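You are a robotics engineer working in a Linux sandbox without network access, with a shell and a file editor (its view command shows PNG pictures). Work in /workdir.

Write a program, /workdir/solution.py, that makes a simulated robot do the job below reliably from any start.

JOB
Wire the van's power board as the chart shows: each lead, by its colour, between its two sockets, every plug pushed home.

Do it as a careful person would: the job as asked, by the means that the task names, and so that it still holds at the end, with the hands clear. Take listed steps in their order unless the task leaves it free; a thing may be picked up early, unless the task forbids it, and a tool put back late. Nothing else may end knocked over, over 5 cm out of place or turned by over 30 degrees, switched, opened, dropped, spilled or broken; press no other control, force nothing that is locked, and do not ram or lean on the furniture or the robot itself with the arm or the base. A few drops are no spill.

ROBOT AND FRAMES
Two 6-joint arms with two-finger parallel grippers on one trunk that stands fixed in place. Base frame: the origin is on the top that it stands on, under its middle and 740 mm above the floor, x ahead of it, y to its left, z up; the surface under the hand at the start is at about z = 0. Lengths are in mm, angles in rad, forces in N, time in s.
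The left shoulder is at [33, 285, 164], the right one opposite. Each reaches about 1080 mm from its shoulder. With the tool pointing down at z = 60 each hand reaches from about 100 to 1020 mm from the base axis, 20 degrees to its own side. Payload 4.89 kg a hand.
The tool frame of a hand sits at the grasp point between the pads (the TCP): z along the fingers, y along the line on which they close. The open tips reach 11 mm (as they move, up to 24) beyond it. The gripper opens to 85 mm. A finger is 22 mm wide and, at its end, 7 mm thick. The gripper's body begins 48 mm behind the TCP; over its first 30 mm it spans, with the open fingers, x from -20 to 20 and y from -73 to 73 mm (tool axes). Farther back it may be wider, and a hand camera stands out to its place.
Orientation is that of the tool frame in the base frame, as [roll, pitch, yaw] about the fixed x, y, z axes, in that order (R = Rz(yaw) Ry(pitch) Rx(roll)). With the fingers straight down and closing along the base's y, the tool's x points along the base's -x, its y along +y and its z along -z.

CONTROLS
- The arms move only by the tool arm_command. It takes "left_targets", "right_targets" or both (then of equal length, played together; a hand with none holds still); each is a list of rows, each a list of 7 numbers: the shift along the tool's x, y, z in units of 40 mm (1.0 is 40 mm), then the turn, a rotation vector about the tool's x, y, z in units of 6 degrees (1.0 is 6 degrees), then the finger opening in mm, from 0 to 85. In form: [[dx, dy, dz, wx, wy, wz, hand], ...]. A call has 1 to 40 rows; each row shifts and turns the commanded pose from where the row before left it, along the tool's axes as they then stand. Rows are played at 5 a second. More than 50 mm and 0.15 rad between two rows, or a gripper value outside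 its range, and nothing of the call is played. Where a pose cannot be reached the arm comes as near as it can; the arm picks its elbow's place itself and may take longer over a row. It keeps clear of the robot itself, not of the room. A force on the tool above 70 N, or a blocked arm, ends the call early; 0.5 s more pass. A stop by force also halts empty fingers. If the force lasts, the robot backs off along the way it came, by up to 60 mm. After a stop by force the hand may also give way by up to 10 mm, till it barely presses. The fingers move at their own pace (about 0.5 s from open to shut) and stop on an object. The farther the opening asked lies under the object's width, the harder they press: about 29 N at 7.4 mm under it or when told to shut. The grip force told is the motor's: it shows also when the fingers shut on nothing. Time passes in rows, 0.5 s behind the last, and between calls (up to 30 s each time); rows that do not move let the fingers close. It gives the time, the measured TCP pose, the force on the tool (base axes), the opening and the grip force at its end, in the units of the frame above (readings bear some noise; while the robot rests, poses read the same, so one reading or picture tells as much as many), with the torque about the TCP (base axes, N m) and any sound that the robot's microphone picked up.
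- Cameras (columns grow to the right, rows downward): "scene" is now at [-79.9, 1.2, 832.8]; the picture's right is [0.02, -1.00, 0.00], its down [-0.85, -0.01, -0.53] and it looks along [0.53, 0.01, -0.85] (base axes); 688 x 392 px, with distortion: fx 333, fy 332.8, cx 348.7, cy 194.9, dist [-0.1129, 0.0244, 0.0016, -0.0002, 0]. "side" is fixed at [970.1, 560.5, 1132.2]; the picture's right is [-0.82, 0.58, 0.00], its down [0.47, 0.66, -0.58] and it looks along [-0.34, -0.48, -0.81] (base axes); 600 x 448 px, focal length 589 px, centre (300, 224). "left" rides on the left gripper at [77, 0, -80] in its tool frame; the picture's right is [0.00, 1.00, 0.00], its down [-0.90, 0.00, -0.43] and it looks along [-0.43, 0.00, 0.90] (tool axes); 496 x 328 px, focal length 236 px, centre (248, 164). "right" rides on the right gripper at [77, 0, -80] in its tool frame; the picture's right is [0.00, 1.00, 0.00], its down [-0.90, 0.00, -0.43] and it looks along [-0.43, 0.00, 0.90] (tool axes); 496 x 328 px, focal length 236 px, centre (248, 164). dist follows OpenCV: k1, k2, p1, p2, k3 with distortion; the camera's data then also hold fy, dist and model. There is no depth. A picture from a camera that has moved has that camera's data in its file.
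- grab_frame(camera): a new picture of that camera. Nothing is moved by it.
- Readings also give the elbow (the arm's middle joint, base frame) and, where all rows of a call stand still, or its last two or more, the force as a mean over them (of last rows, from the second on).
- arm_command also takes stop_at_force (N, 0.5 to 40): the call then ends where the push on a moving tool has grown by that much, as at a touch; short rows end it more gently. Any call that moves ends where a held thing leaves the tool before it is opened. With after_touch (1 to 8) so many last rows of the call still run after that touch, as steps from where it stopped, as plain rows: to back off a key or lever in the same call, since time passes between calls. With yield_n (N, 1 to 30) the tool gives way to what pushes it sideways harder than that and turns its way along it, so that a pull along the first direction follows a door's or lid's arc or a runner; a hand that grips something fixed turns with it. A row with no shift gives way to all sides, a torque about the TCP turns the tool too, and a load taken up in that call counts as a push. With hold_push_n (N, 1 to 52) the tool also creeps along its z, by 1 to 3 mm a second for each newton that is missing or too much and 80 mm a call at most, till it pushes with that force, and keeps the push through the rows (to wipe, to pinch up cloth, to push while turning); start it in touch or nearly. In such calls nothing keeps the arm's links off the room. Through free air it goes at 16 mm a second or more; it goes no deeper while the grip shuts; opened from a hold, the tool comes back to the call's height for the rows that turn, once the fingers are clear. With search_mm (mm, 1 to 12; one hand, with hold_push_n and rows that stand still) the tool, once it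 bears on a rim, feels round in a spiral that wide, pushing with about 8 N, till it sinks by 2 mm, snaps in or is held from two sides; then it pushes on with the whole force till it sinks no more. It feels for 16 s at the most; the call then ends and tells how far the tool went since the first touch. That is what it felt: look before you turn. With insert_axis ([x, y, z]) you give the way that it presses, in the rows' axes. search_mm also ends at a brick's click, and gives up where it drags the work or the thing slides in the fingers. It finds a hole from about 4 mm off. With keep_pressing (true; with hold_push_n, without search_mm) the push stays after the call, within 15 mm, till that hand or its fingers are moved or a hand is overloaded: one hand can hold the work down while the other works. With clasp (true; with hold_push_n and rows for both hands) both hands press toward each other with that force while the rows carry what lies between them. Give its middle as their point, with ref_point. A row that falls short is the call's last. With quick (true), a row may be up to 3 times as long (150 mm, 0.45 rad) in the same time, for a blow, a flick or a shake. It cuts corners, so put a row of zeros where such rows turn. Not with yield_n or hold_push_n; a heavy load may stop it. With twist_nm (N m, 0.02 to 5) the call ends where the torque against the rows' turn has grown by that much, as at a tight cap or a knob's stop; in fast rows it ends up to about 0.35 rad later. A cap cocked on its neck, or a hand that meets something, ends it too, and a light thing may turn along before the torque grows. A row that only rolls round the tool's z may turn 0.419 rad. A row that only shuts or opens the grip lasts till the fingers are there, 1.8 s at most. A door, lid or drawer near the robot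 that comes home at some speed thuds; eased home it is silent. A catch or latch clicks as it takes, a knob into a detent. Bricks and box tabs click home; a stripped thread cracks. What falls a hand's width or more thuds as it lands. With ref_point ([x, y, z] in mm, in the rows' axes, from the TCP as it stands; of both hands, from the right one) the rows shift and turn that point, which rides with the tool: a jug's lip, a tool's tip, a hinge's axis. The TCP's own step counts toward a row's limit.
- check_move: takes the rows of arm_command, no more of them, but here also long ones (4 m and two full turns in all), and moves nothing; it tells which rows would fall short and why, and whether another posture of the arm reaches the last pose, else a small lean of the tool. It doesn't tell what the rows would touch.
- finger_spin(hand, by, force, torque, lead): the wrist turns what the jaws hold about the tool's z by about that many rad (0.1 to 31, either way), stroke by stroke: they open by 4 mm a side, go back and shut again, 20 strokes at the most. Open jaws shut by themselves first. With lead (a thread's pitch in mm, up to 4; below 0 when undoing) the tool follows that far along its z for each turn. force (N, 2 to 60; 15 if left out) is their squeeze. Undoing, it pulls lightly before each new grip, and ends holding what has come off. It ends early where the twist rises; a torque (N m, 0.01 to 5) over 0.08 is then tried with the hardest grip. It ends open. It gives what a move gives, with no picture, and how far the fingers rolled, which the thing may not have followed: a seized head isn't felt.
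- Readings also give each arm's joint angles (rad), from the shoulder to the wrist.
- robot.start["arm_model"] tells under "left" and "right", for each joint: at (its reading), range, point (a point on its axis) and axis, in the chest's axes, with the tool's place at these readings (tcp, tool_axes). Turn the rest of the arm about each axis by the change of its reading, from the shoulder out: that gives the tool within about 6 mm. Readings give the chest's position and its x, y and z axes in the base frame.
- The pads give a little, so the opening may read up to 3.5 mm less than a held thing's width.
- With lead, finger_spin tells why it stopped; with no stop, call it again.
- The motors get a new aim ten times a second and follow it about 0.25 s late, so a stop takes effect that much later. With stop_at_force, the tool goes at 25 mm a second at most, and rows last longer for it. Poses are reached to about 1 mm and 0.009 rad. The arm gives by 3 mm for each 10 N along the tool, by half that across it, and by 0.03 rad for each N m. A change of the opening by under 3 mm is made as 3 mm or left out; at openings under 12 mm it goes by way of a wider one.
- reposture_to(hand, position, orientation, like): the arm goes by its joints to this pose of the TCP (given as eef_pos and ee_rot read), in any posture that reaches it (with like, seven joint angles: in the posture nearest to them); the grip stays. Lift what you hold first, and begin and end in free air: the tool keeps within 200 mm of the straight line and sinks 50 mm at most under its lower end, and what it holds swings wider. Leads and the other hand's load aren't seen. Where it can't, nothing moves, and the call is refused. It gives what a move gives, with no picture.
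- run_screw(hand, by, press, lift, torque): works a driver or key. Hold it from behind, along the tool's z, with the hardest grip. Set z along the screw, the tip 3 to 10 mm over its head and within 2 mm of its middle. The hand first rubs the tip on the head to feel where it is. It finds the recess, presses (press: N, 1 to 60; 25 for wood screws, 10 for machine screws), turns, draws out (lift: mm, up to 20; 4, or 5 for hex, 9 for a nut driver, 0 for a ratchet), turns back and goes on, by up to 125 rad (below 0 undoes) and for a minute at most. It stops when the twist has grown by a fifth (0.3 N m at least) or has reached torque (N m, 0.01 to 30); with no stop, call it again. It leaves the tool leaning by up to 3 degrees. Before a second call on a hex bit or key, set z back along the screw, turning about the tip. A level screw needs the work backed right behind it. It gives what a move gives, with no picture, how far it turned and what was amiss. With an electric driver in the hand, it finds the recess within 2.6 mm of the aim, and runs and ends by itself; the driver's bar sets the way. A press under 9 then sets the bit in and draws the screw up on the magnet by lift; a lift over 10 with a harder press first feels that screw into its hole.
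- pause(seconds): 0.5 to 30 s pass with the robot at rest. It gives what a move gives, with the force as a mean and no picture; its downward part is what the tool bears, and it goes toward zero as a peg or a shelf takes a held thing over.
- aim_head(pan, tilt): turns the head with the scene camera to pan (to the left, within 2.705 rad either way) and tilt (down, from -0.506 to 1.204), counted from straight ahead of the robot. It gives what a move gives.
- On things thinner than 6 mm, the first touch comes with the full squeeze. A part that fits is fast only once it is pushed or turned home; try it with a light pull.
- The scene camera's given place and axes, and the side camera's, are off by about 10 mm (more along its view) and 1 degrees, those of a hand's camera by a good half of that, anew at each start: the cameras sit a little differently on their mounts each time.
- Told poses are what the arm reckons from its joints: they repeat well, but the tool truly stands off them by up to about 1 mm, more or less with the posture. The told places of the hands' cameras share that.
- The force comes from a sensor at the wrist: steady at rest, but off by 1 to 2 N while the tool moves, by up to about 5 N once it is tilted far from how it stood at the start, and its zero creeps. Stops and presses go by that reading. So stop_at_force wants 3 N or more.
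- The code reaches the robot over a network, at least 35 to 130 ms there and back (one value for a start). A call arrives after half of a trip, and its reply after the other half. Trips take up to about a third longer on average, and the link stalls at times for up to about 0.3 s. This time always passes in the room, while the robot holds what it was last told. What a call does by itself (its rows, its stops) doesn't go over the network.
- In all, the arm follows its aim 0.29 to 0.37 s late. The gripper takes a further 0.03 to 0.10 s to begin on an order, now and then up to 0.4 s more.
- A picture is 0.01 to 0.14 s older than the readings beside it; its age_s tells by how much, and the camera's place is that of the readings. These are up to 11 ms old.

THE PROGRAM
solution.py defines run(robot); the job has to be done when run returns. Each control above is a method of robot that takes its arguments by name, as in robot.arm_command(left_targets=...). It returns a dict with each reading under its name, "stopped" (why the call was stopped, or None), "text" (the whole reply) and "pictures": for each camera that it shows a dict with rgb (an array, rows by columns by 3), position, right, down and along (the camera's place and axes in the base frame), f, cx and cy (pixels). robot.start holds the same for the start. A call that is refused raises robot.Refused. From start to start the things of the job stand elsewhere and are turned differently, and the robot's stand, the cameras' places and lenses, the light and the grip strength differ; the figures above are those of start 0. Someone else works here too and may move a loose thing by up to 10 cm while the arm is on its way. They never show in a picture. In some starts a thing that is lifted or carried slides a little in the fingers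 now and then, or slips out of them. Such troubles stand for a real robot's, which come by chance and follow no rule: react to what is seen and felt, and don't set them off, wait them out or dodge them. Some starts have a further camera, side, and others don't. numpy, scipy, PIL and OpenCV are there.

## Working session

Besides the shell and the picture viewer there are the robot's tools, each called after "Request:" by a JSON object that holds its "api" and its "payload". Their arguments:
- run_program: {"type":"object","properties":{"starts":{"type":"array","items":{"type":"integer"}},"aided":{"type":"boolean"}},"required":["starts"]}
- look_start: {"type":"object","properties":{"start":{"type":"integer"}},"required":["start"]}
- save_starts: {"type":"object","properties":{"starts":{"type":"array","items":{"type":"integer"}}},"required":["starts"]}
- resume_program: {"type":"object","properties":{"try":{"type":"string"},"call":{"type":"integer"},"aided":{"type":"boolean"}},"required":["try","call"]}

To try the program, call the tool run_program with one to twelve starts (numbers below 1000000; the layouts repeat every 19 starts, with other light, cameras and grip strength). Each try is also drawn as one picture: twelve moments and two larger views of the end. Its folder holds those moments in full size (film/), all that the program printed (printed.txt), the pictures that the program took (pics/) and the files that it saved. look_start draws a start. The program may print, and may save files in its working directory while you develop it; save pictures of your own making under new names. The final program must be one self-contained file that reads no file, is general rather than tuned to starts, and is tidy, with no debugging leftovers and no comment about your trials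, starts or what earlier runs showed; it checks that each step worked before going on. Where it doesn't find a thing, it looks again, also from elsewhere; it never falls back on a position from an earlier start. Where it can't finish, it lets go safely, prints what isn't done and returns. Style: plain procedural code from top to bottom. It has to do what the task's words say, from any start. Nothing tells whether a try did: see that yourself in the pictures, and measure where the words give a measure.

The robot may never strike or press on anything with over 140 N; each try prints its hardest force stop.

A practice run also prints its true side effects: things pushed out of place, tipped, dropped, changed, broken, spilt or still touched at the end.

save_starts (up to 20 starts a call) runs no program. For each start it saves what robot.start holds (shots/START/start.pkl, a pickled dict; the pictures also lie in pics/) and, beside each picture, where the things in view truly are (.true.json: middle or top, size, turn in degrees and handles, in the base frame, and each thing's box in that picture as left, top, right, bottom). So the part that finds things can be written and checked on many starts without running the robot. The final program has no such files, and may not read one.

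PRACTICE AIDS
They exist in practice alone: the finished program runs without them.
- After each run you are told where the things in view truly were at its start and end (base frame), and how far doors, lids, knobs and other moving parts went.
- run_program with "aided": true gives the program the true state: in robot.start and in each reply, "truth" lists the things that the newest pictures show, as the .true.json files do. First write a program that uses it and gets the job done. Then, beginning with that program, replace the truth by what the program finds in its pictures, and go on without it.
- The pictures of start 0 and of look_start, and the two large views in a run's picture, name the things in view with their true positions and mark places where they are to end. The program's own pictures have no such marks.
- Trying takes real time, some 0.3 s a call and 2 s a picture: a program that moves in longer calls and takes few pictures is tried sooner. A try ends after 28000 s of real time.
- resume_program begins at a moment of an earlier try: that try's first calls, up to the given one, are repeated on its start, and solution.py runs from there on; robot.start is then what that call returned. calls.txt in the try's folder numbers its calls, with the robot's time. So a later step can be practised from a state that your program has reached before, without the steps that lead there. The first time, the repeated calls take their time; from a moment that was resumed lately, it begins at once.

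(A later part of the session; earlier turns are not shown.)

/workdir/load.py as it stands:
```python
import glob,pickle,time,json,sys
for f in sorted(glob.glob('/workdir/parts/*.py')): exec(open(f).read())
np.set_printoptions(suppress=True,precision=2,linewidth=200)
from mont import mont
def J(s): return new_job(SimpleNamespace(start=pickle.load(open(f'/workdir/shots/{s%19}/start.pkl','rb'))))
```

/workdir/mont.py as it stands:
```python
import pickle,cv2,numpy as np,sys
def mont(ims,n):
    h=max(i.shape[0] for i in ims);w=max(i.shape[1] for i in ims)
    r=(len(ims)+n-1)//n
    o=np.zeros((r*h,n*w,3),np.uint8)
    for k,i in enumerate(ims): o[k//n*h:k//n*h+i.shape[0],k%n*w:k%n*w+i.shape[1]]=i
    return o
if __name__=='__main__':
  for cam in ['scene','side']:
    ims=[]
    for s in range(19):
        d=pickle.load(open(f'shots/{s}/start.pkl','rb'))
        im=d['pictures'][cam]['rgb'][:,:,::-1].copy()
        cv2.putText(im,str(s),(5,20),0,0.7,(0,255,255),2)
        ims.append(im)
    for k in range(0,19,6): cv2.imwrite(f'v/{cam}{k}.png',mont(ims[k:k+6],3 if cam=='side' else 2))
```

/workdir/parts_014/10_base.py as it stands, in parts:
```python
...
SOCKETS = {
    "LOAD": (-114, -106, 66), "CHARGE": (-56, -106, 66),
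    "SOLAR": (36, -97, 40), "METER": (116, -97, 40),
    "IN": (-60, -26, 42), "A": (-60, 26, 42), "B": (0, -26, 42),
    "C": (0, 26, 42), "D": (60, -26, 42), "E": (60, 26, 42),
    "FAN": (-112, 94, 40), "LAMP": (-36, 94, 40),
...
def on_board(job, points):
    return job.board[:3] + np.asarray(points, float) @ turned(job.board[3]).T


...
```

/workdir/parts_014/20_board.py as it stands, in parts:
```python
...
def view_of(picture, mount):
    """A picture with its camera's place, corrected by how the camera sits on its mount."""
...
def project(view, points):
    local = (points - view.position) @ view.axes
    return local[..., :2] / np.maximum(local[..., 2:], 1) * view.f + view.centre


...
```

```bash
cd /workdir; for r in 015_start9 016_start3 017_start16; do sed 's/  */ /g; s/^\[c[0-9]* t[0-9]*\]//; s/STOP stopped in row \([0-9]*\).*/STOP\1/' runs/$r/log.txt | tr '\n' ';'; echo; done; cat > sw.py <<'E'
exec(open('load.py').read())
rows=[]
for r,n in zip(sys.argv[1::2],sys.argv[2::2]):
    ims=[]
    for s in pickle.load(open(f'runs/{r}/shots.pkl','rb')):
        job=SimpleNamespace(**s['job']);v=view_of(s['pic'],job.mount[s['cam']]);P=on_board(job,SOCKETS[n]);c=project(v,P)
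        if np.linalg.norm(P-v.position)>215: continue
        im=cv2.resize(cv2.getRectSubPix(v.rgb[:,:,::-1].copy(),(140,100),(float(c[0]),float(c[1])+10)),(350,250),interpolation=cv2.INTER_CUBIC)
        ims.append((255*(im[::-1,::-1]/255.)**.7).astype(np.uint8))
    rows.append(ims[:5])
k=max(map(len,rows))
cv2.imwrite('v/a.png',np.vstack([np.hstack(r+[0*r[0]]*(k-len(r))) for r in rows]))
E
python sw.py 015_start9 SOLAR 016_start3 A 017_start16 IN
```

```text
 left SOLAR [-0.9 0.3 2.8]; t [-3.2 4.5 2.5] [ 0.1 0. -0.1]; t [-3. 4.3 1.2] [0.2 0.1 0.2]; t [-3.1 4.3 0.4] [ 0.3 -0.1 0.2]; t [-3. 4.3 -0.1] [ 0.2 -0.5 2.4]; t [-2.9 4.3 -0.1] [-0.5 -0.3 4.8]; u [-2.9 4.3 -0.1] [-0.2 -0.8 2.4]; u [-2.9 4.3 -0.1] [ 0.2 -0.9 2.5]; STOP3; 11 0 [-5.4 8.5 0. ] [0.1 0.5 0.9]; STOP4; 11 1 [-8.6 4.1 -0.1] [-0.1 -0.5 1. ]; STOP4; 11 2 [-5.1 0.5 0.1] [0.8 0.1 0.7]; STOP3; 11 3 [-1.7 2.4 0.1] [0.2 0.7 0.6]; STOP7; 17 0 [-10.4 13.2 -0.1] [-0.3 -0.8 2.6]; STOP2; 17 1 [-10.8 12.6 -0.2] [ 0. -1.5 3. ]; STOP2; 17 2 [-10.5 12.7 -0.2] [-0.1 -0.9 2.9]; STOP2; 17 3 [-9.9 12.9 -0.1] [1.4 0.4 3.1]; STOP2; END real 816;
 right A [ 0.6 -0.8 3.3]; t [-2.3 -4.1 1.8] [0. 0. 0.1]; t [-2.2 -4.3 0.6] [-0.2 0.1 0.1]; t [-2.2 -4. 0.1] [-0.1 0.2 1.3]; t [-2.1 -4. 0.1] [-0.5 0.2 3.1]; u [-2.1 -4. 0.1] [-0.4 0. 3.1]; u [-2.2 -4.1 0.2] [-0.1 0. 0.8]; 11 0 [ 9.8 -6. 0.3] [-0.7 -0.4 -0.1]; 11 1 [5.6 8.9 0. ] [ 0. -0.4 -0.1]; 11 2 [-9. 5.1 0. ] [0.3 0. 0.3]; 11 3 [-5.4 -9.5 0. ] [-0.8 0. 0.1]; 17 0 [15.5 -8.6 0.1] [-0.4 -0.4 0.1]; 17 1 [ 8.9 14.6 -0.2] [ 0.2 -0.4 0. ]; 17 2 [-14.3 8.5 0.3] [ 0. -0.1 0.1]; 17 3 [ -8.3 -14.5 0.4] [-0.5 0.3 0.2]; END real 1188;
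 left IN [-0.1 0.3 3.2]; t [-2.8 3.9 1.9] [ 0. -0.1 -0.3]; t [-2.8 4. 0.7] [-0.2 0. -0.2]; t [-2.8 3.9 0.4] [-0.1 -0.3 1.7]; t [-2.8 3.9 0.4] [-0.4 -0.4 3.1]; u [-2.8 3.9 0.4] [-0.4 -0.4 3. ]; u [-3. 4.1 0.3] [-0.1 -0.2 0.4]; 11 0 [-10.5 -5.8 0.3] [-0.2 0.5 -0.2]; STOP6; 11 1 [ -3.2 -11.7 0.6] [-0.3 0.3 0.1]; 11 2 [9.1 2.8 2. ] [-0.4 -0.2 -0.3]; 11 3 [-6. 7.3 2.2] [ 0.1 0.2 -0.3]; 17 0 [-15.3 -11.1 2.1] [-0.2 0.4 -0.4]; 17 1 [ 8.4 -17.8 2.7] [-1. 0.3 -0.2]; 17 2 [14.7 5.8 2.3] [-0.5 -0.2 -0.5]; 17 3 [-8. 12.8 1.8] [0.5 0.3 0. ]; END real 1618;
```

View /workdir/v/a.png

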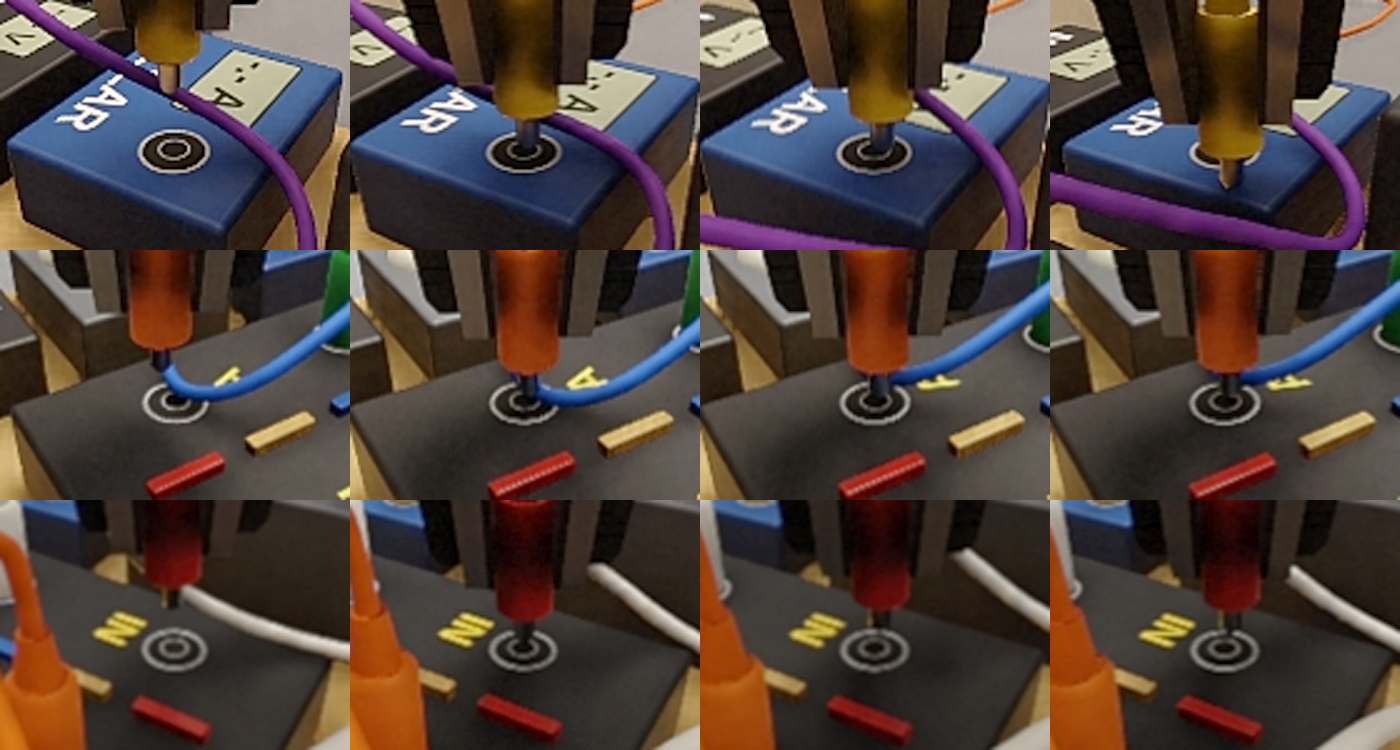

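```bash
cd /workdir && ls && wc -l parts/*.py
```

```text
__pycache__
ba.py
ba0.pkl
build.sh
dbg.py
dev.py
e0.py
e1.py
e2.py
easel.py
ed.py
fake.py
hp.py
hptest.py
lg.py
lib0.py
load.py
mkres.py
mont.py
parts
parts_012
parts_014
pics
reg.py
runs
shots
show.py
solution.py
start0
stats.py
sw.py
t.py
t1.py
t2.py
v
zs.py
  363 parts/10_base.py
  110 parts/20_board.py
   89 parts/30_chart.py
  151 parts/40_plugs.py
  242 parts/50_leads.py
  183 parts/60_insert.py
   96 parts/70_run.py
 1234 total
```

```bash
cd /workdir && cat parts/10_base.py parts/60_insert.py
```

```text
"""Wire the power board as its chart shows.

One hand lifts a lead by a plug, the other takes the plug that then hangs
free, and each pushes its plug into its socket.  Lengths in mm, angles in rad.
"""
import itertools
from types import SimpleNamespace

import cv2
import numpy as np
from scipy import ndimage
from scipy.optimize import least_squares
from scipy.spatial.transform import Rotation

HANDS = ("left", "right")
OTHER = {"left": "right", "right": "left"}
SIDE = {"left": 1, "right": -1}
UP = np.array([0.0, 0.0, 1.0])
DEG = np.pi / 180

# The board, from the middle of its fuse box: sockets, and blocks as
# x from, x to, y from, y to, top.
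SOCKETS = {
    "LOAD": (-114, -106, 66), "CHARGE": (-56, -106, 66),
    "SOLAR": (36, -97, 40), "METER": (116, -97, 40),
    "IN": (-60, -26, 42), "A": (-60, 26, 42), "B": (0, -26, 42),
    "C": (0, 26, 42), "D": (60, -26, 42), "E": (60, 26, 42),
    "FAN": (-112, 94, 40), "LAMP": (-36, 94, 40),
    "PUMP": (40, 94, 40), "PHONE": (116, 94, 40),
}
PLATE = (-152, 163, -166, 168, 12)
MODULES = [(-141, -8, -154, -80, 66), (13, 74, -154, -79, 40), (89, 150, -154, -79, 40),
           (-98, 110, -48, 48, 42), (-138, -77, 80, 156, 40), (-62, -1, 80, 156, 40),
           (14, 74, 80, 156, 40), (90, 150, 80, 156, 40)]
BLOCKS = [PLATE, *MODULES, (-58, -22, 112, 148, 58), (22, 50, 122, 144, 48)]
RING_RADII = (3.75, 8.25)

# A plug, along its axis from the middle of its body; the pin points forward.
PLUG_RADIUS, BODY_HALF, PIN_TIP, SLEEVE_END = 7.0, 14.5, 23.5, -24.5
CABLE_LENGTH, CABLE_BEND, CABLE_SPAN = 354.0, 22.0, 300.0

# The chart's sheet, and the place and scale of the board's plan on it.
CHART_WIDTH, CHART_HEIGHT, CHART_SLOPE = 420.0, 306.0, 60 * DEG
PLAN_MIDDLE, PLAN_SCALE = np.array([-70.75, 146.0, 0.0]), 0.762

# The middle of each colour's range of hues and half its width, in degrees.
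HUES = {"red": (-1, 12), "orange": (25, 14), "yellow": (54, 14),
        "green": (125, 28), "blue": (216, 25), "purple": (282, 28)}
COLOURS = (*HUES, "white")

# A hand's pose is (x, y, z, yaw, tilt): the place of the shut finger tips, the
# bearing of the camera's side of the hand, and how far the fingers point that
# way from straight down.  The fingers always close along a level line.
TIPS = np.array([0.0, 0.0, 24.0])
LENS = np.array([77.0, 0.0, -80.0])
LENS_TILT = 25.4 * DEG
PICK_TILT = 60 * DEG
PLUG_TILT = PICK_TILT - 90 * DEG
CARRY_HEIGHT = 260.0  # clears the arches of plugged cables
HAND_BALLS = np.array([  # x, y, z in the tool frame, and radius
    (0, 0, -5, 16), (0, 30, -35, 18), (0, -30, -35, 18), (0, 45, -62, 22), (0, -45, -62, 22),
    (0, 0, -65, 24), (0, 0, -120, 42), (0, 0, -160, 44), (0, 0, -200, 44), (0, 0, -245, 50),
    (-44, 12, -97, 16), (-44, -12, -97, 16), (80, 10, -97, 20), (80, -10, -97, 20)], float)


class Trouble(Exception):
    """A step did not work."""


# ---------------------------------------------------------------- geometry

def unit(v):
    return np.asarray(v, float) / np.linalg.norm(v, axis=-1, keepdims=True)


def level(bearing):
    return np.array([np.cos(bearing), np.sin(bearing), 0.0])


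def bearing_of(v):
    return np.arctan2(v[1], v[0])


def wrap(angle):
    return (angle + np.pi) % (2 * np.pi) - np.pi


def turned(yaw):
    return Rotation.from_rotvec(yaw * UP).as_matrix()


def tool_axes(yaw, tilt):
    x = np.cos(tilt) * level(yaw) + np.sin(tilt) * UP
    z = np.sin(tilt) * level(yaw) - np.cos(tilt) * UP
    return np.column_stack([x, level(yaw - np.pi / 2), z])


def tool_frame(pose):
    axes = tool_axes(pose[3], pose[4])
    return pose[:3] - axes @ TIPS, axes


def pose_with(tool_point, place, yaw, tilt):
    """The pose that brings a point of the tool frame to a place."""
    return np.r_[place + tool_axes(yaw, tilt) @ (TIPS - tool_point), yaw, tilt]


def viewing_pose(target, distance, yaw, tilt):
    """The pose that shows a target in the part of the picture that the fingers leave free."""
    sight = tool_axes(yaw, tilt - LENS_TILT + 10 * DEG)[:, 2]
    return pose_with(LENS, target - distance * sight, yaw, tilt)


def shifted(pose, shift):
    return pose + np.r_[shift, 0, 0]


def on_board(job, points):
    return job.board[:3] + np.asarray(points, float) @ turned(job.board[3]).T


def grip_point(grip, along):
    """A point on a held plug's axis, in the tool frame."""
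    return grip.centre + along * np.array([np.cos(grip.angle), 0, np.sin(grip.angle)])


def held_point(job, hand, pose, along):
    tcp, axes = tool_frame(pose)
    return tcp + axes @ grip_point(job.held[hand], along)


def plugged_ends(job):
    return [name for name, colour in job.plugged.items() if colour == job.colour]


def chart_axes(chart):
    """Right, up the slope and out of the sheet, for a chart at (x, y, yaw) of its foot."""
    slope = np.sin(CHART_SLOPE) * UP - np.cos(CHART_SLOPE) * level(chart[2])
    right = level(chart[2] + np.pi / 2)
    return np.column_stack([right, slope, np.cross(right, slope)])


# ---------------------------------------------------------------- reach and clearance

def arm_posture(job, hand, pose):
    """The six joint angles for a pose and balls that fill the arm, or None out of reach."""
    upper, fore, offset, wrist_link, tool_length = 425.0, 392.0, 134.0, 100.0, 242.0
    side, base = SIDE[hand], job.base[hand]
    tcp, axes = tool_frame(pose)
    wrist = tcp - tool_length * axes[:, 2]
    radius = np.hypot(*(wrist - base)[:2])
    if radius < 1.5 * offset:
        return None
    pan = bearing_of(wrist - base) + side * np.arcsin(offset / radius)
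    ahead, inward = level(pan), level(pan - side * np.pi / 2)
    link = unit(side * np.cross(inward, axes[:, 2]))
    knuckle = wrist - wrist_link * link
    out, high = (knuckle - base) @ ahead, knuckle[2] - base[2]
    cosine = (out ** 2 + high ** 2 - upper ** 2 - fore ** 2) / (2 * upper * fore)
    if abs(cosine) > 0.97:
        return None
    bend = np.arccos(cosine)
    lift = np.arctan2(out, high) - np.arctan2(fore * np.sin(bend), upper + fore * cosine)
    joints = np.array([-side * pan, lift, bend, lift + bend + np.arctan2(link[2], link @ ahead),
                       np.arccos(inward @ axes[:, 2]),
                       side * np.arctan2(-link @ axes[:, 1], -link @ axes[:, 0])])
    low, top = job.limits[hand].T
    if np.any(joints < low + 0.08) or np.any(joints > top - 0.08) or np.sin(joints[4]) < 0.3:
        return None
    elbow = base + upper * (np.sin(lift) * ahead + np.cos(lift) * UP)
    links = [(base + 138 * inward, elbow + 138 * inward, 40, 43),
             (elbow + 150 * inward, elbow, 4, 64),
             (elbow + 7 * inward, knuckle - 127 * inward, 12, 44),
             (knuckle - 140 * inward, knuckle, 4, 48), (knuckle - 20 * link, wrist, 4, 48)]
    balls = [np.c_[np.linspace(a, b, n), np.full(n, r)] for a, b, n, r in links]
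    return joints, np.vstack(balls + [np.c_[tcp + HAND_BALLS[:, :3] @ axes.T, HAND_BALLS[:, 3]]])


def box_distance(points, low, high):
    return np.linalg.norm(points - np.clip(points, low, high), axis=-1)


def board_distance(job, points):
    local = (points - job.board[:3]) @ turned(job.board[3])
    return np.min([box_distance(local, (x0, y0, -50), (x1, y1, top))
                   for x0, x1, y0, y1, top in BLOCKS], axis=0)


def clearance(job, poses):
    """The room to spare round the arms in these poses; below 0 they come too near something."""
    room, arms = [], []
    for hand, pose in poses.items():
        posture = arm_posture(job, hand, pose)
        if posture is None:
            return -1000.0
        centres, radii = posture[1][:, :3], posture[1][:, 3]
        arms.append((centres, radii))
        local = (centres - np.r_[job.chart[:2], 0]) @ chart_axes(job.chart)
        half = CHART_WIDTH / 2 + job.chart_doubt
        room.append(box_distance(local, (-half, 0, -4), (half, CHART_HEIGHT, 0)) - radii - 3)
        room.append(centres[:, 2] - radii)
        if job.board is not None:
            room.append(board_distance(job, centres) - radii)
        for name in job.plugged:
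            foot = on_board(job, SOCKETS[name])
            between_fingers = np.linalg.norm(foot[:2] - pose[:2]) < 12
            if not between_fingers:
                room.append(box_distance(centres, foot, foot + 30 * UP) - radii - PLUG_RADIUS)
    if len(arms) == 2:
        (a, a_radii), (b, b_radii) = arms
        room.append(np.linalg.norm(a[:, None] - b, axis=2) - a_radii[:, None] - b_radii - 30)
    return min(r.min() for r in room)


def slack(job, poses):
    """How much farther the plugs of the lead in hand could part before its cable is taut."""
    ends = [held_point(job, hand, poses[hand], -40) for hand in job.held]
    ends += [on_board(job, SOCKETS[name]) + 55 * UP for name in plugged_ends(job)]
    return CABLE_SPAN - (np.linalg.norm(ends[0] - ends[1]) if len(ends) == 2 else 0)


# ---------------------------------------------------------------- moving

def measured_frame(job, hand):
    return (np.array(job.reading[hand + "_eef_pos"], float),
            Rotation.from_euler("xyz", job.reading[hand + "_ee_rot"]).as_matrix())


def unwound(job, hand, pose):
    """The pose with its yaw counted so that the wrist never turns through its end stop."""
    posture = arm_posture(job, hand, pose)
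    near = np.pi if posture is None else np.pi + SIDE[hand] * (posture[0][5] - posture[0][0])
    return np.r_[pose[:3], near + wrap(pose[3] - near), pose[4]]


def adopt_measured_pose(job, hand):
    tcp, axes = job.aim[hand] = measured_frame(job, hand)
    yaw = bearing_of(axes[:, 1]) + np.pi / 2
    tilt = np.arctan2(axes[:, 2] @ level(yaw), -axes[2, 2])
    job.pose[hand] = unwound(job, hand, np.r_[tcp + axes @ TIPS, yaw, tilt])


def steps_between(job, start, goals, step, eased=False):
    """Poses of both hands, about a step apart, on the straight way to the goals."""
    start = {h: unwound(job, h, start[h]) for h in HANDS}
    change = {h: unwound(job, h, goals.get(h, start[h])) - start[h] for h in HANDS}
    length = max(max(np.linalg.norm(c[:3]) / step, np.hypot(c[3], c[4]) / 0.13)
                 for c in change.values())
    count = max(1, int(np.ceil(length * (1.5 if eased else 1))))
    shares = np.arange(1, count + 1) / count
    if eased:
        shares = shares ** 2 * (3 - 2 * shares)
    return [{h: start[h] + s * change[h] for h in HANDS} for s in shares]


def way_is_clear(job, stations):
    here = dict(job.pose)
    least_room, least_slack = min(0, clearance(job, here) - 2), min(0, slack(job, here) - 2)
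    for goals in stations:
        steps = steps_between(job, here, goals, 25)
        if any(slack(job, poses) < least_slack or clearance(job, poses) < least_room
               for poses in reversed(steps)):
            return False
        here = steps[-1]
    return True


def play(job, steps, hands, **options):
    """Send poses to the arms as rows; give the reason if that was stopped."""
    for first in range(0, len(steps), 40):
        rows = {hand + "_targets": [] for hand in hands}
        for poses, hand in itertools.product(steps[first:first + 40], hands):
            (tcp, axes), aim = job.aim[hand], tool_frame(poses[hand])
            turn = Rotation.from_matrix(axes.T @ aim[1]).as_rotvec()
            row = np.r_[(aim[0] - tcp) @ axes / 40, turn / (6 * DEG), job.opening[hand]]
            rows[hand + "_targets"].append(row.tolist())
            job.aim[hand], job.pose[hand] = aim, poses[hand]
        job.reading = job.robot.arm_command(**rows, **options)
        job.snapped |= "snap" in job.reading["text"]
        stopped = job.reading["stopped"]
        short = any(np.linalg.norm(measured_frame(job, h)[0] - job.aim[h][0]) > 15 for h in hands)
        if stopped or short:
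            for hand in hands:
                adopt_measured_pose(job, hand)
            return stopped or "the arm fell short"
    return None


def move(job, *stations, step=40, eased=False, **options):
    """Move straight through stations, each a dict of poses by hand."""
    steps = [dict(job.pose)]
    for goals in stations:
        steps += steps_between(job, steps[-1], goals, step, eased)
    hands = [h for h in HANDS if any(h in goals for goals in stations)]
    return play(job, steps[1:], hands, **options)


def raised(pose, height=CARRY_HEIGHT):
    return shifted(pose, max(0, height - pose[2]) * UP)


def possible_ways(job, goals):
    """Lists of stations that lead to the goals, over the top unless these are near; plain ones first."""
    if not job.plugged or all(np.linalg.norm((p - job.pose[h])[:2]) < 90 for h, p in goals.items()):
        yield [goals]
    for height in (CARRY_HEIGHT, 150):
        rise, over = ({h: raised(poses[h], height) for h in goals} for poses in (job.pose, goals))
        yield [rise, over, goals]
        for back, lean in itertools.product((0, 80, 160, -80), (1, 0)):
            yield [rise, *({h: p * (1, 1, 1, 1, lean) - (back, 0, 0, 0, 0) for h, p in poses.items()}
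                           for poses in (rise, over)), over, goals]
        yield [rise, {h: rest_pose(job, h) for h in goals}, over, goals]
    random = np.random.default_rng(0)
    for _ in range(60):
        detour = {h: (unwound(job, h, p) + job.pose[h]) / 2 + random.normal(0, (90, 90, 60, 0.6, 0.4))
                  for h, p in goals.items()}
        yield [rise, {h: raised(p, 150) for h, p in detour.items()}, over, goals]


def find_way(job, goals):
    if clearance(job, goals) < 0 or clearance(job, {**job.pose, **goals}) < min(0, clearance(job, job.pose)):
        return None
    return next((way for way in possible_ways(job, goals) if way_is_clear(job, way)), None)


def travel(job, goals, **options):
    if all(np.allclose(unwound(job, h, pose), job.pose[h]) for h, pose in goals.items()):
        return
    way = find_way(job, goals)
    if way is None:
        raise Trouble("no clear way for the arms")
    stopped = move(job, *way, **options)
    if stopped:
        raise Trouble(stopped)


def set_fingers(job, hand, opening):
    job.opening[hand] = opening
    play(job, [dict(job.pose)], [hand])
    return job.reading[hand + "_gripper_width"]


def rest_pose(job, hand):
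    return np.r_[job.base[hand][:2] + (440, -SIDE[hand] * 40), 280, np.pi, 0]


def new_job(robot):
    """Everything that is known about the robot and the work, filled in as it goes on."""
    start = robot.start
    job = SimpleNamespace(
        robot=robot, reading=start, pose={}, aim={}, base={}, limits={},
        opening={h: 85.0 for h in HANDS}, mount={h: np.zeros(6) for h in HANDS},
        board=None, chart=np.array([300.0, 0.0, 0.0]), chart_doubt=100.0,
        random=np.random.default_rng(0), wiring=None, overviews=[],
        colour=None, plugged={}, loose=set(), held={}, snapped=False)
    for hand in HANDS:
        model = start["arm_model"][hand]
        job.base[hand] = np.add(model["point"][0], start["chest position"])
        job.limits[hand] = np.delete(np.array(model["range"]), 2, axis=0)
        adopt_measured_pose(job, hand)
    return job


# ---------------------------------------------------------------- plugging in

def plugging_pose(job, hand, name, yaw, height):
    """The pose that holds a plug upright with its pin's tip at a height over a socket."""
    grip = job.held.get(hand, SimpleNamespace(centre=TIPS, angle=PICK_TILT))
    return pose_with(grip_point(grip, PIN_TIP), on_board(job, SOCKETS[name]) + height * UP,
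                     yaw, grip.angle - np.pi / 2)


def working_yaws(job, hand, name):
    """The yaws at which a hand has room to work at a socket, the most comfortable first."""
    socket = on_board(job, SOCKETS[name])
    yaws = np.pi - SIDE[hand] * np.array([60, 80, 40, 100, 120, 20, 140, 0, 160]) * DEG
    return [yaw for yaw in yaws
            if all(clearance(job, {hand: np.r_[socket + height * UP, yaw, tilt]}) > 4
                   for height, tilt in ((14, PLUG_TILT), (200, PLUG_TILT), (28, 0)))]


def watching_poses(hand, over):
    """Poses from which the other hand sees the side of this hand's plug, past its own fingers."""
    for swing, side in itertools.product((100, 85, 115, 130), (SIDE[hand], -SIDE[hand])):
        yield pose_with(np.array([0, 100 * side, 85]), over[:3], over[3] + side * swing * DEG, PLUG_TILT)


def plan_plugging(job, hand, name):
    """Poses with the plug high over its socket and the other hand watching it, or None."""
    for height, yaw in itertools.product((CARRY_HEIGHT, 220), working_yaws(job, hand, name)):
        home = plugging_pose(job, hand, name, yaw, -10)
        for watch in watching_poses(hand, raised(home, height)):
            goals = {hand: raised(home, height), OTHER[hand]: watch}
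            down = {**goals, hand: home}
            if min(clearance(job, down), slack(job, down)) > 0 and find_way(job, goals):
                return goals
    return None


def fit_for_plugging(grip):
    """Whether a plug stands well enough out of the fingers to be pushed in."""
    ahead = (grip.centre - TIPS) @ (grip_point(grip, 1) - grip.centre)
    return 46 * DEG < grip.angle < 95 * DEG and -10 < ahead < 11 and grip.misses < 2


def beyond(change, doubt):
    """The part of a measured change that is more than the measure's doubt."""
    return change * (1 - doubt / max(np.linalg.norm(change), doubt))


def measure_grip(job, hand):
    """Look how the plug sits in the fingers, in case it has slid."""
    plug = held_plug(job, hand, [look(job, hand), look(job, OTHER[hand])])
    if plug is None:
        return
    grip, seen = job.held[hand], grip_on(job, hand, plug)
    pin = grip_point(grip, PIN_TIP)
    log("   seen-believed", seen.centre - grip.centre, "pin", grip_point(seen, PIN_TIP) - pin, "angle %.0f>%.0f" % (grip.angle / DEG, seen.angle / DEG), plug.scores * 100)
    pin += beyond(grip_point(seen, PIN_TIP) - pin, 1.5)
    grip.angle += beyond(seen.angle - grip.angle, 6 * DEG)
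    grip.centre = grip.centre + pin - grip_point(grip, PIN_TIP)


def offset_from(job, hand, tool_point, name):
    """Where a point of the tool frame is, from the mouth of a socket."""
    tcp, axes = measured_frame(job, hand)
    return tcp + axes @ tool_point - on_board(job, SOCKETS[name])


def feel(job, hand, shift):
    """Shift the hand a little and give the force on it once it rests."""
    play(job, [{**job.pose, hand: shifted(job.pose[hand], shift)}] * 2, [hand])
    return np.array(job.reading[hand + "_ft_force"])


def relax(job, hand):
    feel(job, hand, 0.9 * (measured_frame(job, hand)[0] - job.aim[hand][0]))


def wiggle(job, hand):
    """Sway the hand to all sides, to free a plug that is wedged aslant."""
    pose = job.pose[hand]
    sways = [(4, 0, 0), (-3, 0, 0), (0, 0, 0), (0, 2.5, 0), (0, -2.5, 0), (0, 0, 0)]
    move(job, *({hand: shifted(pose, turned(pose[3]) @ sway)} for sway in sways), step=1.3)


def press(job, hand, limit):
    """Push down by small steps, giving way sideways; tell whether the pin went into the hole."""
    zero, force, heights, job.snapped = feel(job, hand, 0 * UP), 0 * UP, [], False
    for _ in range(30):
        seated = job.snapped
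        force = feel(job, hand, np.r_[0.15 * force[:2], -1.6]) - zero
        log("push", np.r_[0, 0, measured_frame(job, hand)[0][2] - (heights or [measured_frame(job, hand)[0][2]])[0]], force)
        if force[2] > 2:
            heights.append(measured_frame(job, hand)[0][2])
        sunk = heights[0] - heights[-1] if heights else 0
        if force[2] > (11 if seated or sunk < 0.6 else limit):
            break
    relax(job, hand)
    return job.snapped or sunk > 1.5


def start_plug(job, hand, name, yaw):
    """Feel for the hole with the pin, and push as hard as the grip can hold."""
    hover = plugging_pose(job, hand, name, yaw, 2)
    move(job, {hand: shifted(hover, 14 * UP)}, step=25, eased=True)
    check_grips(job)
    hover = shifted(hover, 16 * UP - offset_from(job, hand, grip_point(job.held[hand], PIN_TIP), name))
    if move(job, {hand: hover}, step=3, stop_at_force=6):
        hover = shifted(job.pose[hand], 4 * UP)
    offsets = [np.array([ahead, aside, 0]) for aside in (0, 1.4, -1.4) for ahead in (0, 1.7, -1.7, 3.4, -3.4)]
    for offset in sorted(offsets, key=lambda offset: np.hypot(offset[0], 1.6 * offset[1])):
        move(job, {hand: raised(job.pose[hand], hover[2])}, {hand: shifted(hover, turned(yaw) @ offset)}, step=2)
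        entered = press(job, hand, 0.65 * job.reading[hand + "_gripper_force"])
        note(job, "in" if entered else "out", hand, name)
        if entered:
            return True
        check_grips(job)
    return False


def press_on_shoulder(job, hand, name, yaw):
    """Push a plug that stands part way in its socket home, with the finger tips on its top."""
    above = np.r_[on_board(job, SOCKETS[name]) + 39 * UP, yaw, 0]
    move(job, {hand: above}, step=4)
    set_fingers(job, hand, 8)
    zero, force = feel(job, hand, 0 * UP), 0 * UP
    while not job.snapped and force[2] < 45 and job.pose[hand][2] > above[2] - 38:
        force = feel(job, hand, np.r_[-0.7 * offset_from(job, hand, TIPS, name)[:2] + 0.05 * force[:2], -2.5]) - zero
        log("push", offset_from(job, hand, TIPS, name) - (0, 0, 38), force)
        if force[2] > 20 and not job.snapped:
            wiggle(job, hand)
    for _ in range(2):
        force = feel(job, hand, np.r_[0.25 * force[:2], 0]) - zero
        log("push", offset_from(job, hand, TIPS, name) - (0, 0, 38), force)
    relax(job, hand)
    set_fingers(job, hand, 24)


def plug_in(job, hand, name, goals):
    travel(job, goals, step=30)
    check_grips(job)
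    measure_grip(job, hand)
    yaw = goals[hand][3]
    if not fit_for_plugging(job.held[hand]):
        raise Trouble("the plug has slid in the fingers")
    if not start_plug(job, hand, name, yaw):
        job.held[hand].misses += 1
        raise Trouble("the pin did not find " + name)
    del job.held[hand]
    job.plugged[name] = job.colour
    set_fingers(job, hand, 24)
    if not job.snapped:
        press_on_shoulder(job, hand, name, yaw)
    if not job.snapped:
        job.loose.add(name)
    move(job, {hand: shifted(job.pose[hand], 25 * UP + 20 * level(yaw))}, step=10)
    if name in job.loose:
        raise Trouble("the plug did not go home in " + name)


def pull_out(job, hand, name, goals):
    """Take the plug that stands in a socket and draw it out."""
    plug = SimpleNamespace(centre=on_board(job, SOCKETS[name]) + BODY_HALF * UP, axis=-UP)
    job.opening[hand], yaw = 26, goals[hand][3]
    travel(job, goals, step=30)
    move(job, {hand: facing_pose(plug.centre, yaw, 20, 45)}, step=25, eased=True)
    move(job, {hand: facing_pose(plug.centre, yaw, 20, 8)}, step=5, stop_at_force=8)
    grasp(job, hand, facing_pose(plug.centre, yaw, -3), plug)
    del job.plugged[name]
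    job.loose.discard(name)
    zero, force = feel(job, hand, 0 * UP), 0 * UP
    while job.pose[hand][2] < plug.centre[2] + 25:
        force = feel(job, hand, np.r_[0.15 * force[:2], 2.5]) - zero
        log("push", offset_from(job, hand, TIPS, name) - (0, 0, 14.5), force)


def unplug(job, name):
    """Take a plug back out of its socket with a free hand."""
    for hand in nearer_first(job, on_board(job, SOCKETS[name])):
        goals = None if hand in job.held else plan_plugging(job, hand, name)
        if goals:
            return pull_out(job, hand, name, goals)
    raise Trouble("there is no room at " + name)
```

```bash
cd /workdir && cat parts/70_run.py; cat dev.py; cat build.sh; cat mkres.py; cat e1.py; cat ed.py
```

```text
# ---------------------------------------------------------------- the job

def plug_next(job, free):
    """Plug a held plug into a free socket, leaving the other hand one that it can reach."""
    pairs = list(itertools.product(job.held, free))
    middle = np.mean([SOCKETS[name][1] for name in free])
    pairs.sort(key=lambda pair: (SIDE[pair[0]] * (SOCKETS[pair[1]][1] - middle) < 0, abs(SOCKETS[pair[1]][1])))
    for hand, name in pairs:
        if all(working_yaws(job, OTHER[hand], other) for other in free if other != name):
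            goals = plan_plugging(job, hand, name)
            if goals:
                return plug_in(job, hand, name, goals)
    for grip in job.held.values():
        grip.misses += 1
    raise Trouble("there is no room at " + " or ".join(free))


def next_step(job):
    """Do the one thing that brings the lead in hand nearer to being wired."""
    for hand in HANDS:
        lift_clear(job, hand)
    check_grips(job)
    ends = job.wiring[job.colour]
    free = [name for name in ends if name not in job.plugged]
    loose = [name for name in ends if name in job.loose]
    askew = [hand for hand, grip in job.held.items() if not fit_for_plugging(grip)]
    if loose:
        unplug(job, loose[0])
    elif len(job.held) == len(free) and not askew:
        plug_next(job, free)
    elif len(job.held) == 2:
        let_hang(job, askew[0])
    elif len(free) == 1:
        unplug(job, *plugged_ends(job))
    elif job.held:
        take_free_plug(job)
    else:
        pick_up(job)


def is_wired(job, colour):
    return all(name in job.plugged and name not in job.loose for name in job.wiring[colour])


def let_go(job):
    """Lower what the hands hold as far as there is room, and open them there."""
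    while job.held:
        lower = {hand: shifted(job.pose[hand], -20 * UP) for hand in job.held}
        if not way_is_clear(job, [lower]) or move(job, lower, step=4, stop_at_force=5):
            job.held = {}
            for hand in lower:
                set_fingers(job, hand, 30)


def wire_lead(job, colour):
    """Wire one lead; after too many setbacks, leave it for later."""
    job.colour, setbacks = colour, 0
    for _ in range(36):
        if is_wired(job, colour) or (setbacks > 5 and not job.held):
            break
        try:
            next_step(job)
        except Trouble as trouble:
            print(f"{colour} lead: {trouble}")
            setbacks += 1
    let_go(job)


def check_board(job):
    """Strike the sockets that show empty from the list of plugged ones."""
    for hand in HANDS:
        lift_clear(job, hand)
    for side in (1, -1):
        view = look_down(job, on_board(job, (0, 60 * side, 40)), 330)
        for name in list(job.plugged) if view else ():
            if ring_scores(view, on_board(job, SOCKETS[name]), 2, 2, 0.25).max() > 0.6:
                print(f"{job.plugged.pop(name)} lead: it has come out of {name}")


def run(robot):
    job = new_job(robot)
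    try:
        survey(job)
        far_first = sorted(COLOURS, key=lambda c: -sum(SOCKETS[name][0] for name in job.wiring[c]))
        for _ in range(3):
            for colour in far_first:
                wire_lead(job, colour)
            check_board(job)
            if all(is_wired(job, colour) for colour in COLOURS):
                break
        for hand in HANDS:
            travel(job, {hand: rest_pose(job, hand)})
    except Trouble as trouble:
        print(f"Stopped: {trouble}")
    missing = [colour for colour in COLOURS if not job.wiring or not is_wired(job, colour)]
    print("Not wired: " + ", ".join(missing) if missing else "All leads are wired.")



# ================= DEV =================
import pickle, time, traceback, builtins
np.set_printoptions(suppress=True, precision=1, linewidth=200)
SHOTS = []; LOG = open('log.txt', 'w'); T0 = time.time(); NC = [0]; JOB = [None]
def log(*a):
    j = JOB[0]
    builtins.print(f"[c{NC[0]} t{j.reading['time'] if j else 0:.0f}]", *a, file=LOG, flush=True)
def print(*a):
    log('!!', *a); builtins.print(*a)
def state(job): return pickle.loads(pickle.dumps({k: v for k, v in vars(job).items() if k not in ('robot', 'reading', 'overviews')}))
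STATES = {}
class Spy:
    def __init__(s, r): s.r = r; s.start = r.start; s.Refused = r.Refused
    def __getattr__(s, n):
        def f(**k):
            job = JOB[0]
            if job and NC[0] in STATES:
                old = STATES[NC[0]]; STATES[NC[0]] = {**state(job), **{q: old[q] for q in ('pose', 'aim', 'opening')}}
            r = getattr(s.r, n)(**k); NC[0] += 1
            if job: STATES[NC[0]] = state(job)
            if n == 'grab_frame':
                c = k['camera']
                SHOTS.append(dict(tag=f'{job.colour} ' + '>'.join(STACK[-1:]), cam=c, pic=r['pictures'][c], truth=r.get('truth'), call=NC[0], job=state(job),
                                  last={k: v for k, v in job.reading.items() if k not in ('pictures', 'text', 'truth')}))
                for h, g in job.held.items():
                    tcp, ax = measured_frame(job, h)
                    for t in r.get('truth') or []:
                        if t['name'] == job.colour + ' plug' and np.linalg.norm(t['centre'] - tcp) < 50:
                            e = (t['centre'] - tcp) @ ax - g.centre
                            if np.linalg.norm(e) > 2.5 or STACK[-1:] == ['measure_grip'] and c == h: log('   true-believed grip', h, e, 'tilt', t.get('tilt'), 'shot', len(SHOTS) - 1)
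            else:
                for l in r['text'].splitlines():
                    if l.startswith('heard') or 'out of reach' in l: log('  ', l[:150])
                if r['stopped']: log('   STOP', r['stopped'][:80], [f.name for f in traceback.extract_stack()[-5:-3]])
            return r
        return f
STACK = []
def spy(name):
    g = globals()[name]
    def f(job, *a, **k):
        STACK.append(name)
        if name not in ('start_plug', 'find_lead', 'measure_grip', 'grasp'): log(name, job.colour, *[x for x in a if isinstance(x, str)], 'shot', len(SHOTS))
        if name == 'grasp': e0 = measured_frame(job, a[0])[0] - job.aim[a[0]][0]
        try: return g(job, *a, **k)
        finally:
            STACK.pop()
            if name == 'grasp': log('   grasp', a[0], 'width', job.reading[a[0] + '_gripper_width'], job.reading[a[0] + '_gripper_force'], 'at', a[1][:3], a[1][3:] / DEG, 'err', e0, measured_frame(job, a[0])[0] - job.aim[a[0]][0])
    globals()[name] = f
for n_ in 'survey pick_up take_free_plug let_hang plug_in grasp measure_grip start_plug press_on_shoulder pull_out find_lead survey_table unplug lay_down sweep_socket check_board'.split():
    if n_ in globals(): spy(n_)
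def note(job, what, hand, name):
    log('  ', what, offset_from(job, hand, grip_point(job.held[hand], PIN_TIP), name), 'F', np.array(job.reading[hand + '_ft_force']), 'w', job.reading[hand + '_gripper_width'])
_plan_pick = plan_pick
def plan_pick(job, plugs):
    log('   plugs', *[f'{p.centre[:2]} s{p.score:.2f} c{p.clutter:.2f}' for p in plugs]); return _plan_pick(job, plugs)
_hanging_plug = hanging_plug
def hanging_plug(views, colour, middle, reach):
    p = _hanging_plug(views, colour, middle, reach)
    if p: log('   hangs', p.centre - middle, p.axis[:2] / DEG, p.scores * 100)
    return p
_new_job, _run = new_job, run
def new_job(robot):
    JOB[0] = _new_job(robot); return JOB[0]
def run(robot):
    try: _run(Spy(robot))
    except Exception: log(traceback.format_exc()); builtins.print(traceback.format_exc()[-200:])
    finally:
        log('END real', int(time.time() - T0))
        pickle.dump(SHOTS, open('shots.pkl', 'wb')); pickle.dump(STATES, open('states.pkl', 'wb'))
#!/bin/sh
cd /workdir
if [ "$1" = final ]; then cat parts/*.py > solution.py; else cat parts/*.py dev.py $1 > solution.py; fi
python -m py_compile solution.py
# usage: mkres.py RUN CALL [RUN CALL ...] expfile  -> solution.py that restores the job and calls exp(job)
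import sys,pickle,base64,os
A=sys.argv[1:-1];ST=[(int(n),pickle.load(open(f'runs/{r}/states.pkl','rb'))[int(n)]) for r,n in zip(A[::2],A[1::2])]
open('/tmp/res.py','w').write(f'''
import base64
def _run(robot):
    job=new_job(robot); ST=pickle.loads(base64.b64decode({base64.b64encode(pickle.dumps(ST))!r}))
    n,st=min(ST,key=lambda s:sum(np.linalg.norm(s[1]['pose'][h][:3]-job.pose[h][:3]) for h in HANDS))
    vars(job).update(st); NC[0]=n
    exp(job)
'''+open(sys.argv[-1]).read())
os.system('./build.sh /tmp/res.py')
def exp(job):
    free=[n for n in job.wiring[job.colour] if n not in job.plugged]
    h,name=min(itertools.product(job.held,free),key=lambda p:np.linalg.norm((job.pose[p[0]][:3]-on_board(job,SOCKETS[p[1]]))[:2]))
    yaw=job.pose[h][3]; pin=lambda:offset_from(job,h,grip_point(job.held[h],PIN_TIP),name)
    hover=plugging_pose(job,h,name,yaw,3)
    move(job,{h:shifted(hover,14*UP)},step=25,eased=True); look(job,h)
    hover=shifted(hover,17*UP-pin())
    move(job,{h:hover},step=3,stop_at_force=6); log(h,name,pin()); look(job,h)
    zero=feel(job,h,5*level(yaw)); f=0*UP
    while f[2]<2.5: f=feel(job,h,-1*UP)-zero; log('t',pin(),f)
    z0=pin()[2]
    for _ in range(2): f=feel(job,h,(z0+0.7-pin()[2])*UP)-zero; log('u',pin(),f)
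    low=np.r_[hover[:2],job.pose[h][2:]]
    for R in (11,17):
        for q in range(4):
            st=move(job,*({h:shifted(low,R*level(yaw+a*DEG))} for a in range(q*90,q*90+91,30)),step=4,stop_at_force=4)
            log(R,q,pin(),job.reading[h+'_ft_force']-zero)
        move(job,{h:low},{h:hover},step=4,stop_at_force=4); look(job,h)
import re,glob
def _f(k): return glob.glob(f'/workdir/parts/{k}*.py')[0] if isinstance(k,int) else k
def sub(f,a,b):
    f=_f(f); s=open(f).read(); assert s.count(a)==1,(f,a,s.count(a)); open(f,'w').write(s.replace(a,b))
def fn(f,name,new):
    f=_f(f); s=open(f).read(); m=re.search(r'^def '+name+r'\(.*?(?=^def |^# -----|\Z)',s,re.S|re.M); assert m,name
    open(f,'w').write(s[:m.start()]+(new.strip('\n')+'\n\n\n' if new else '')+s[m.end():])
```

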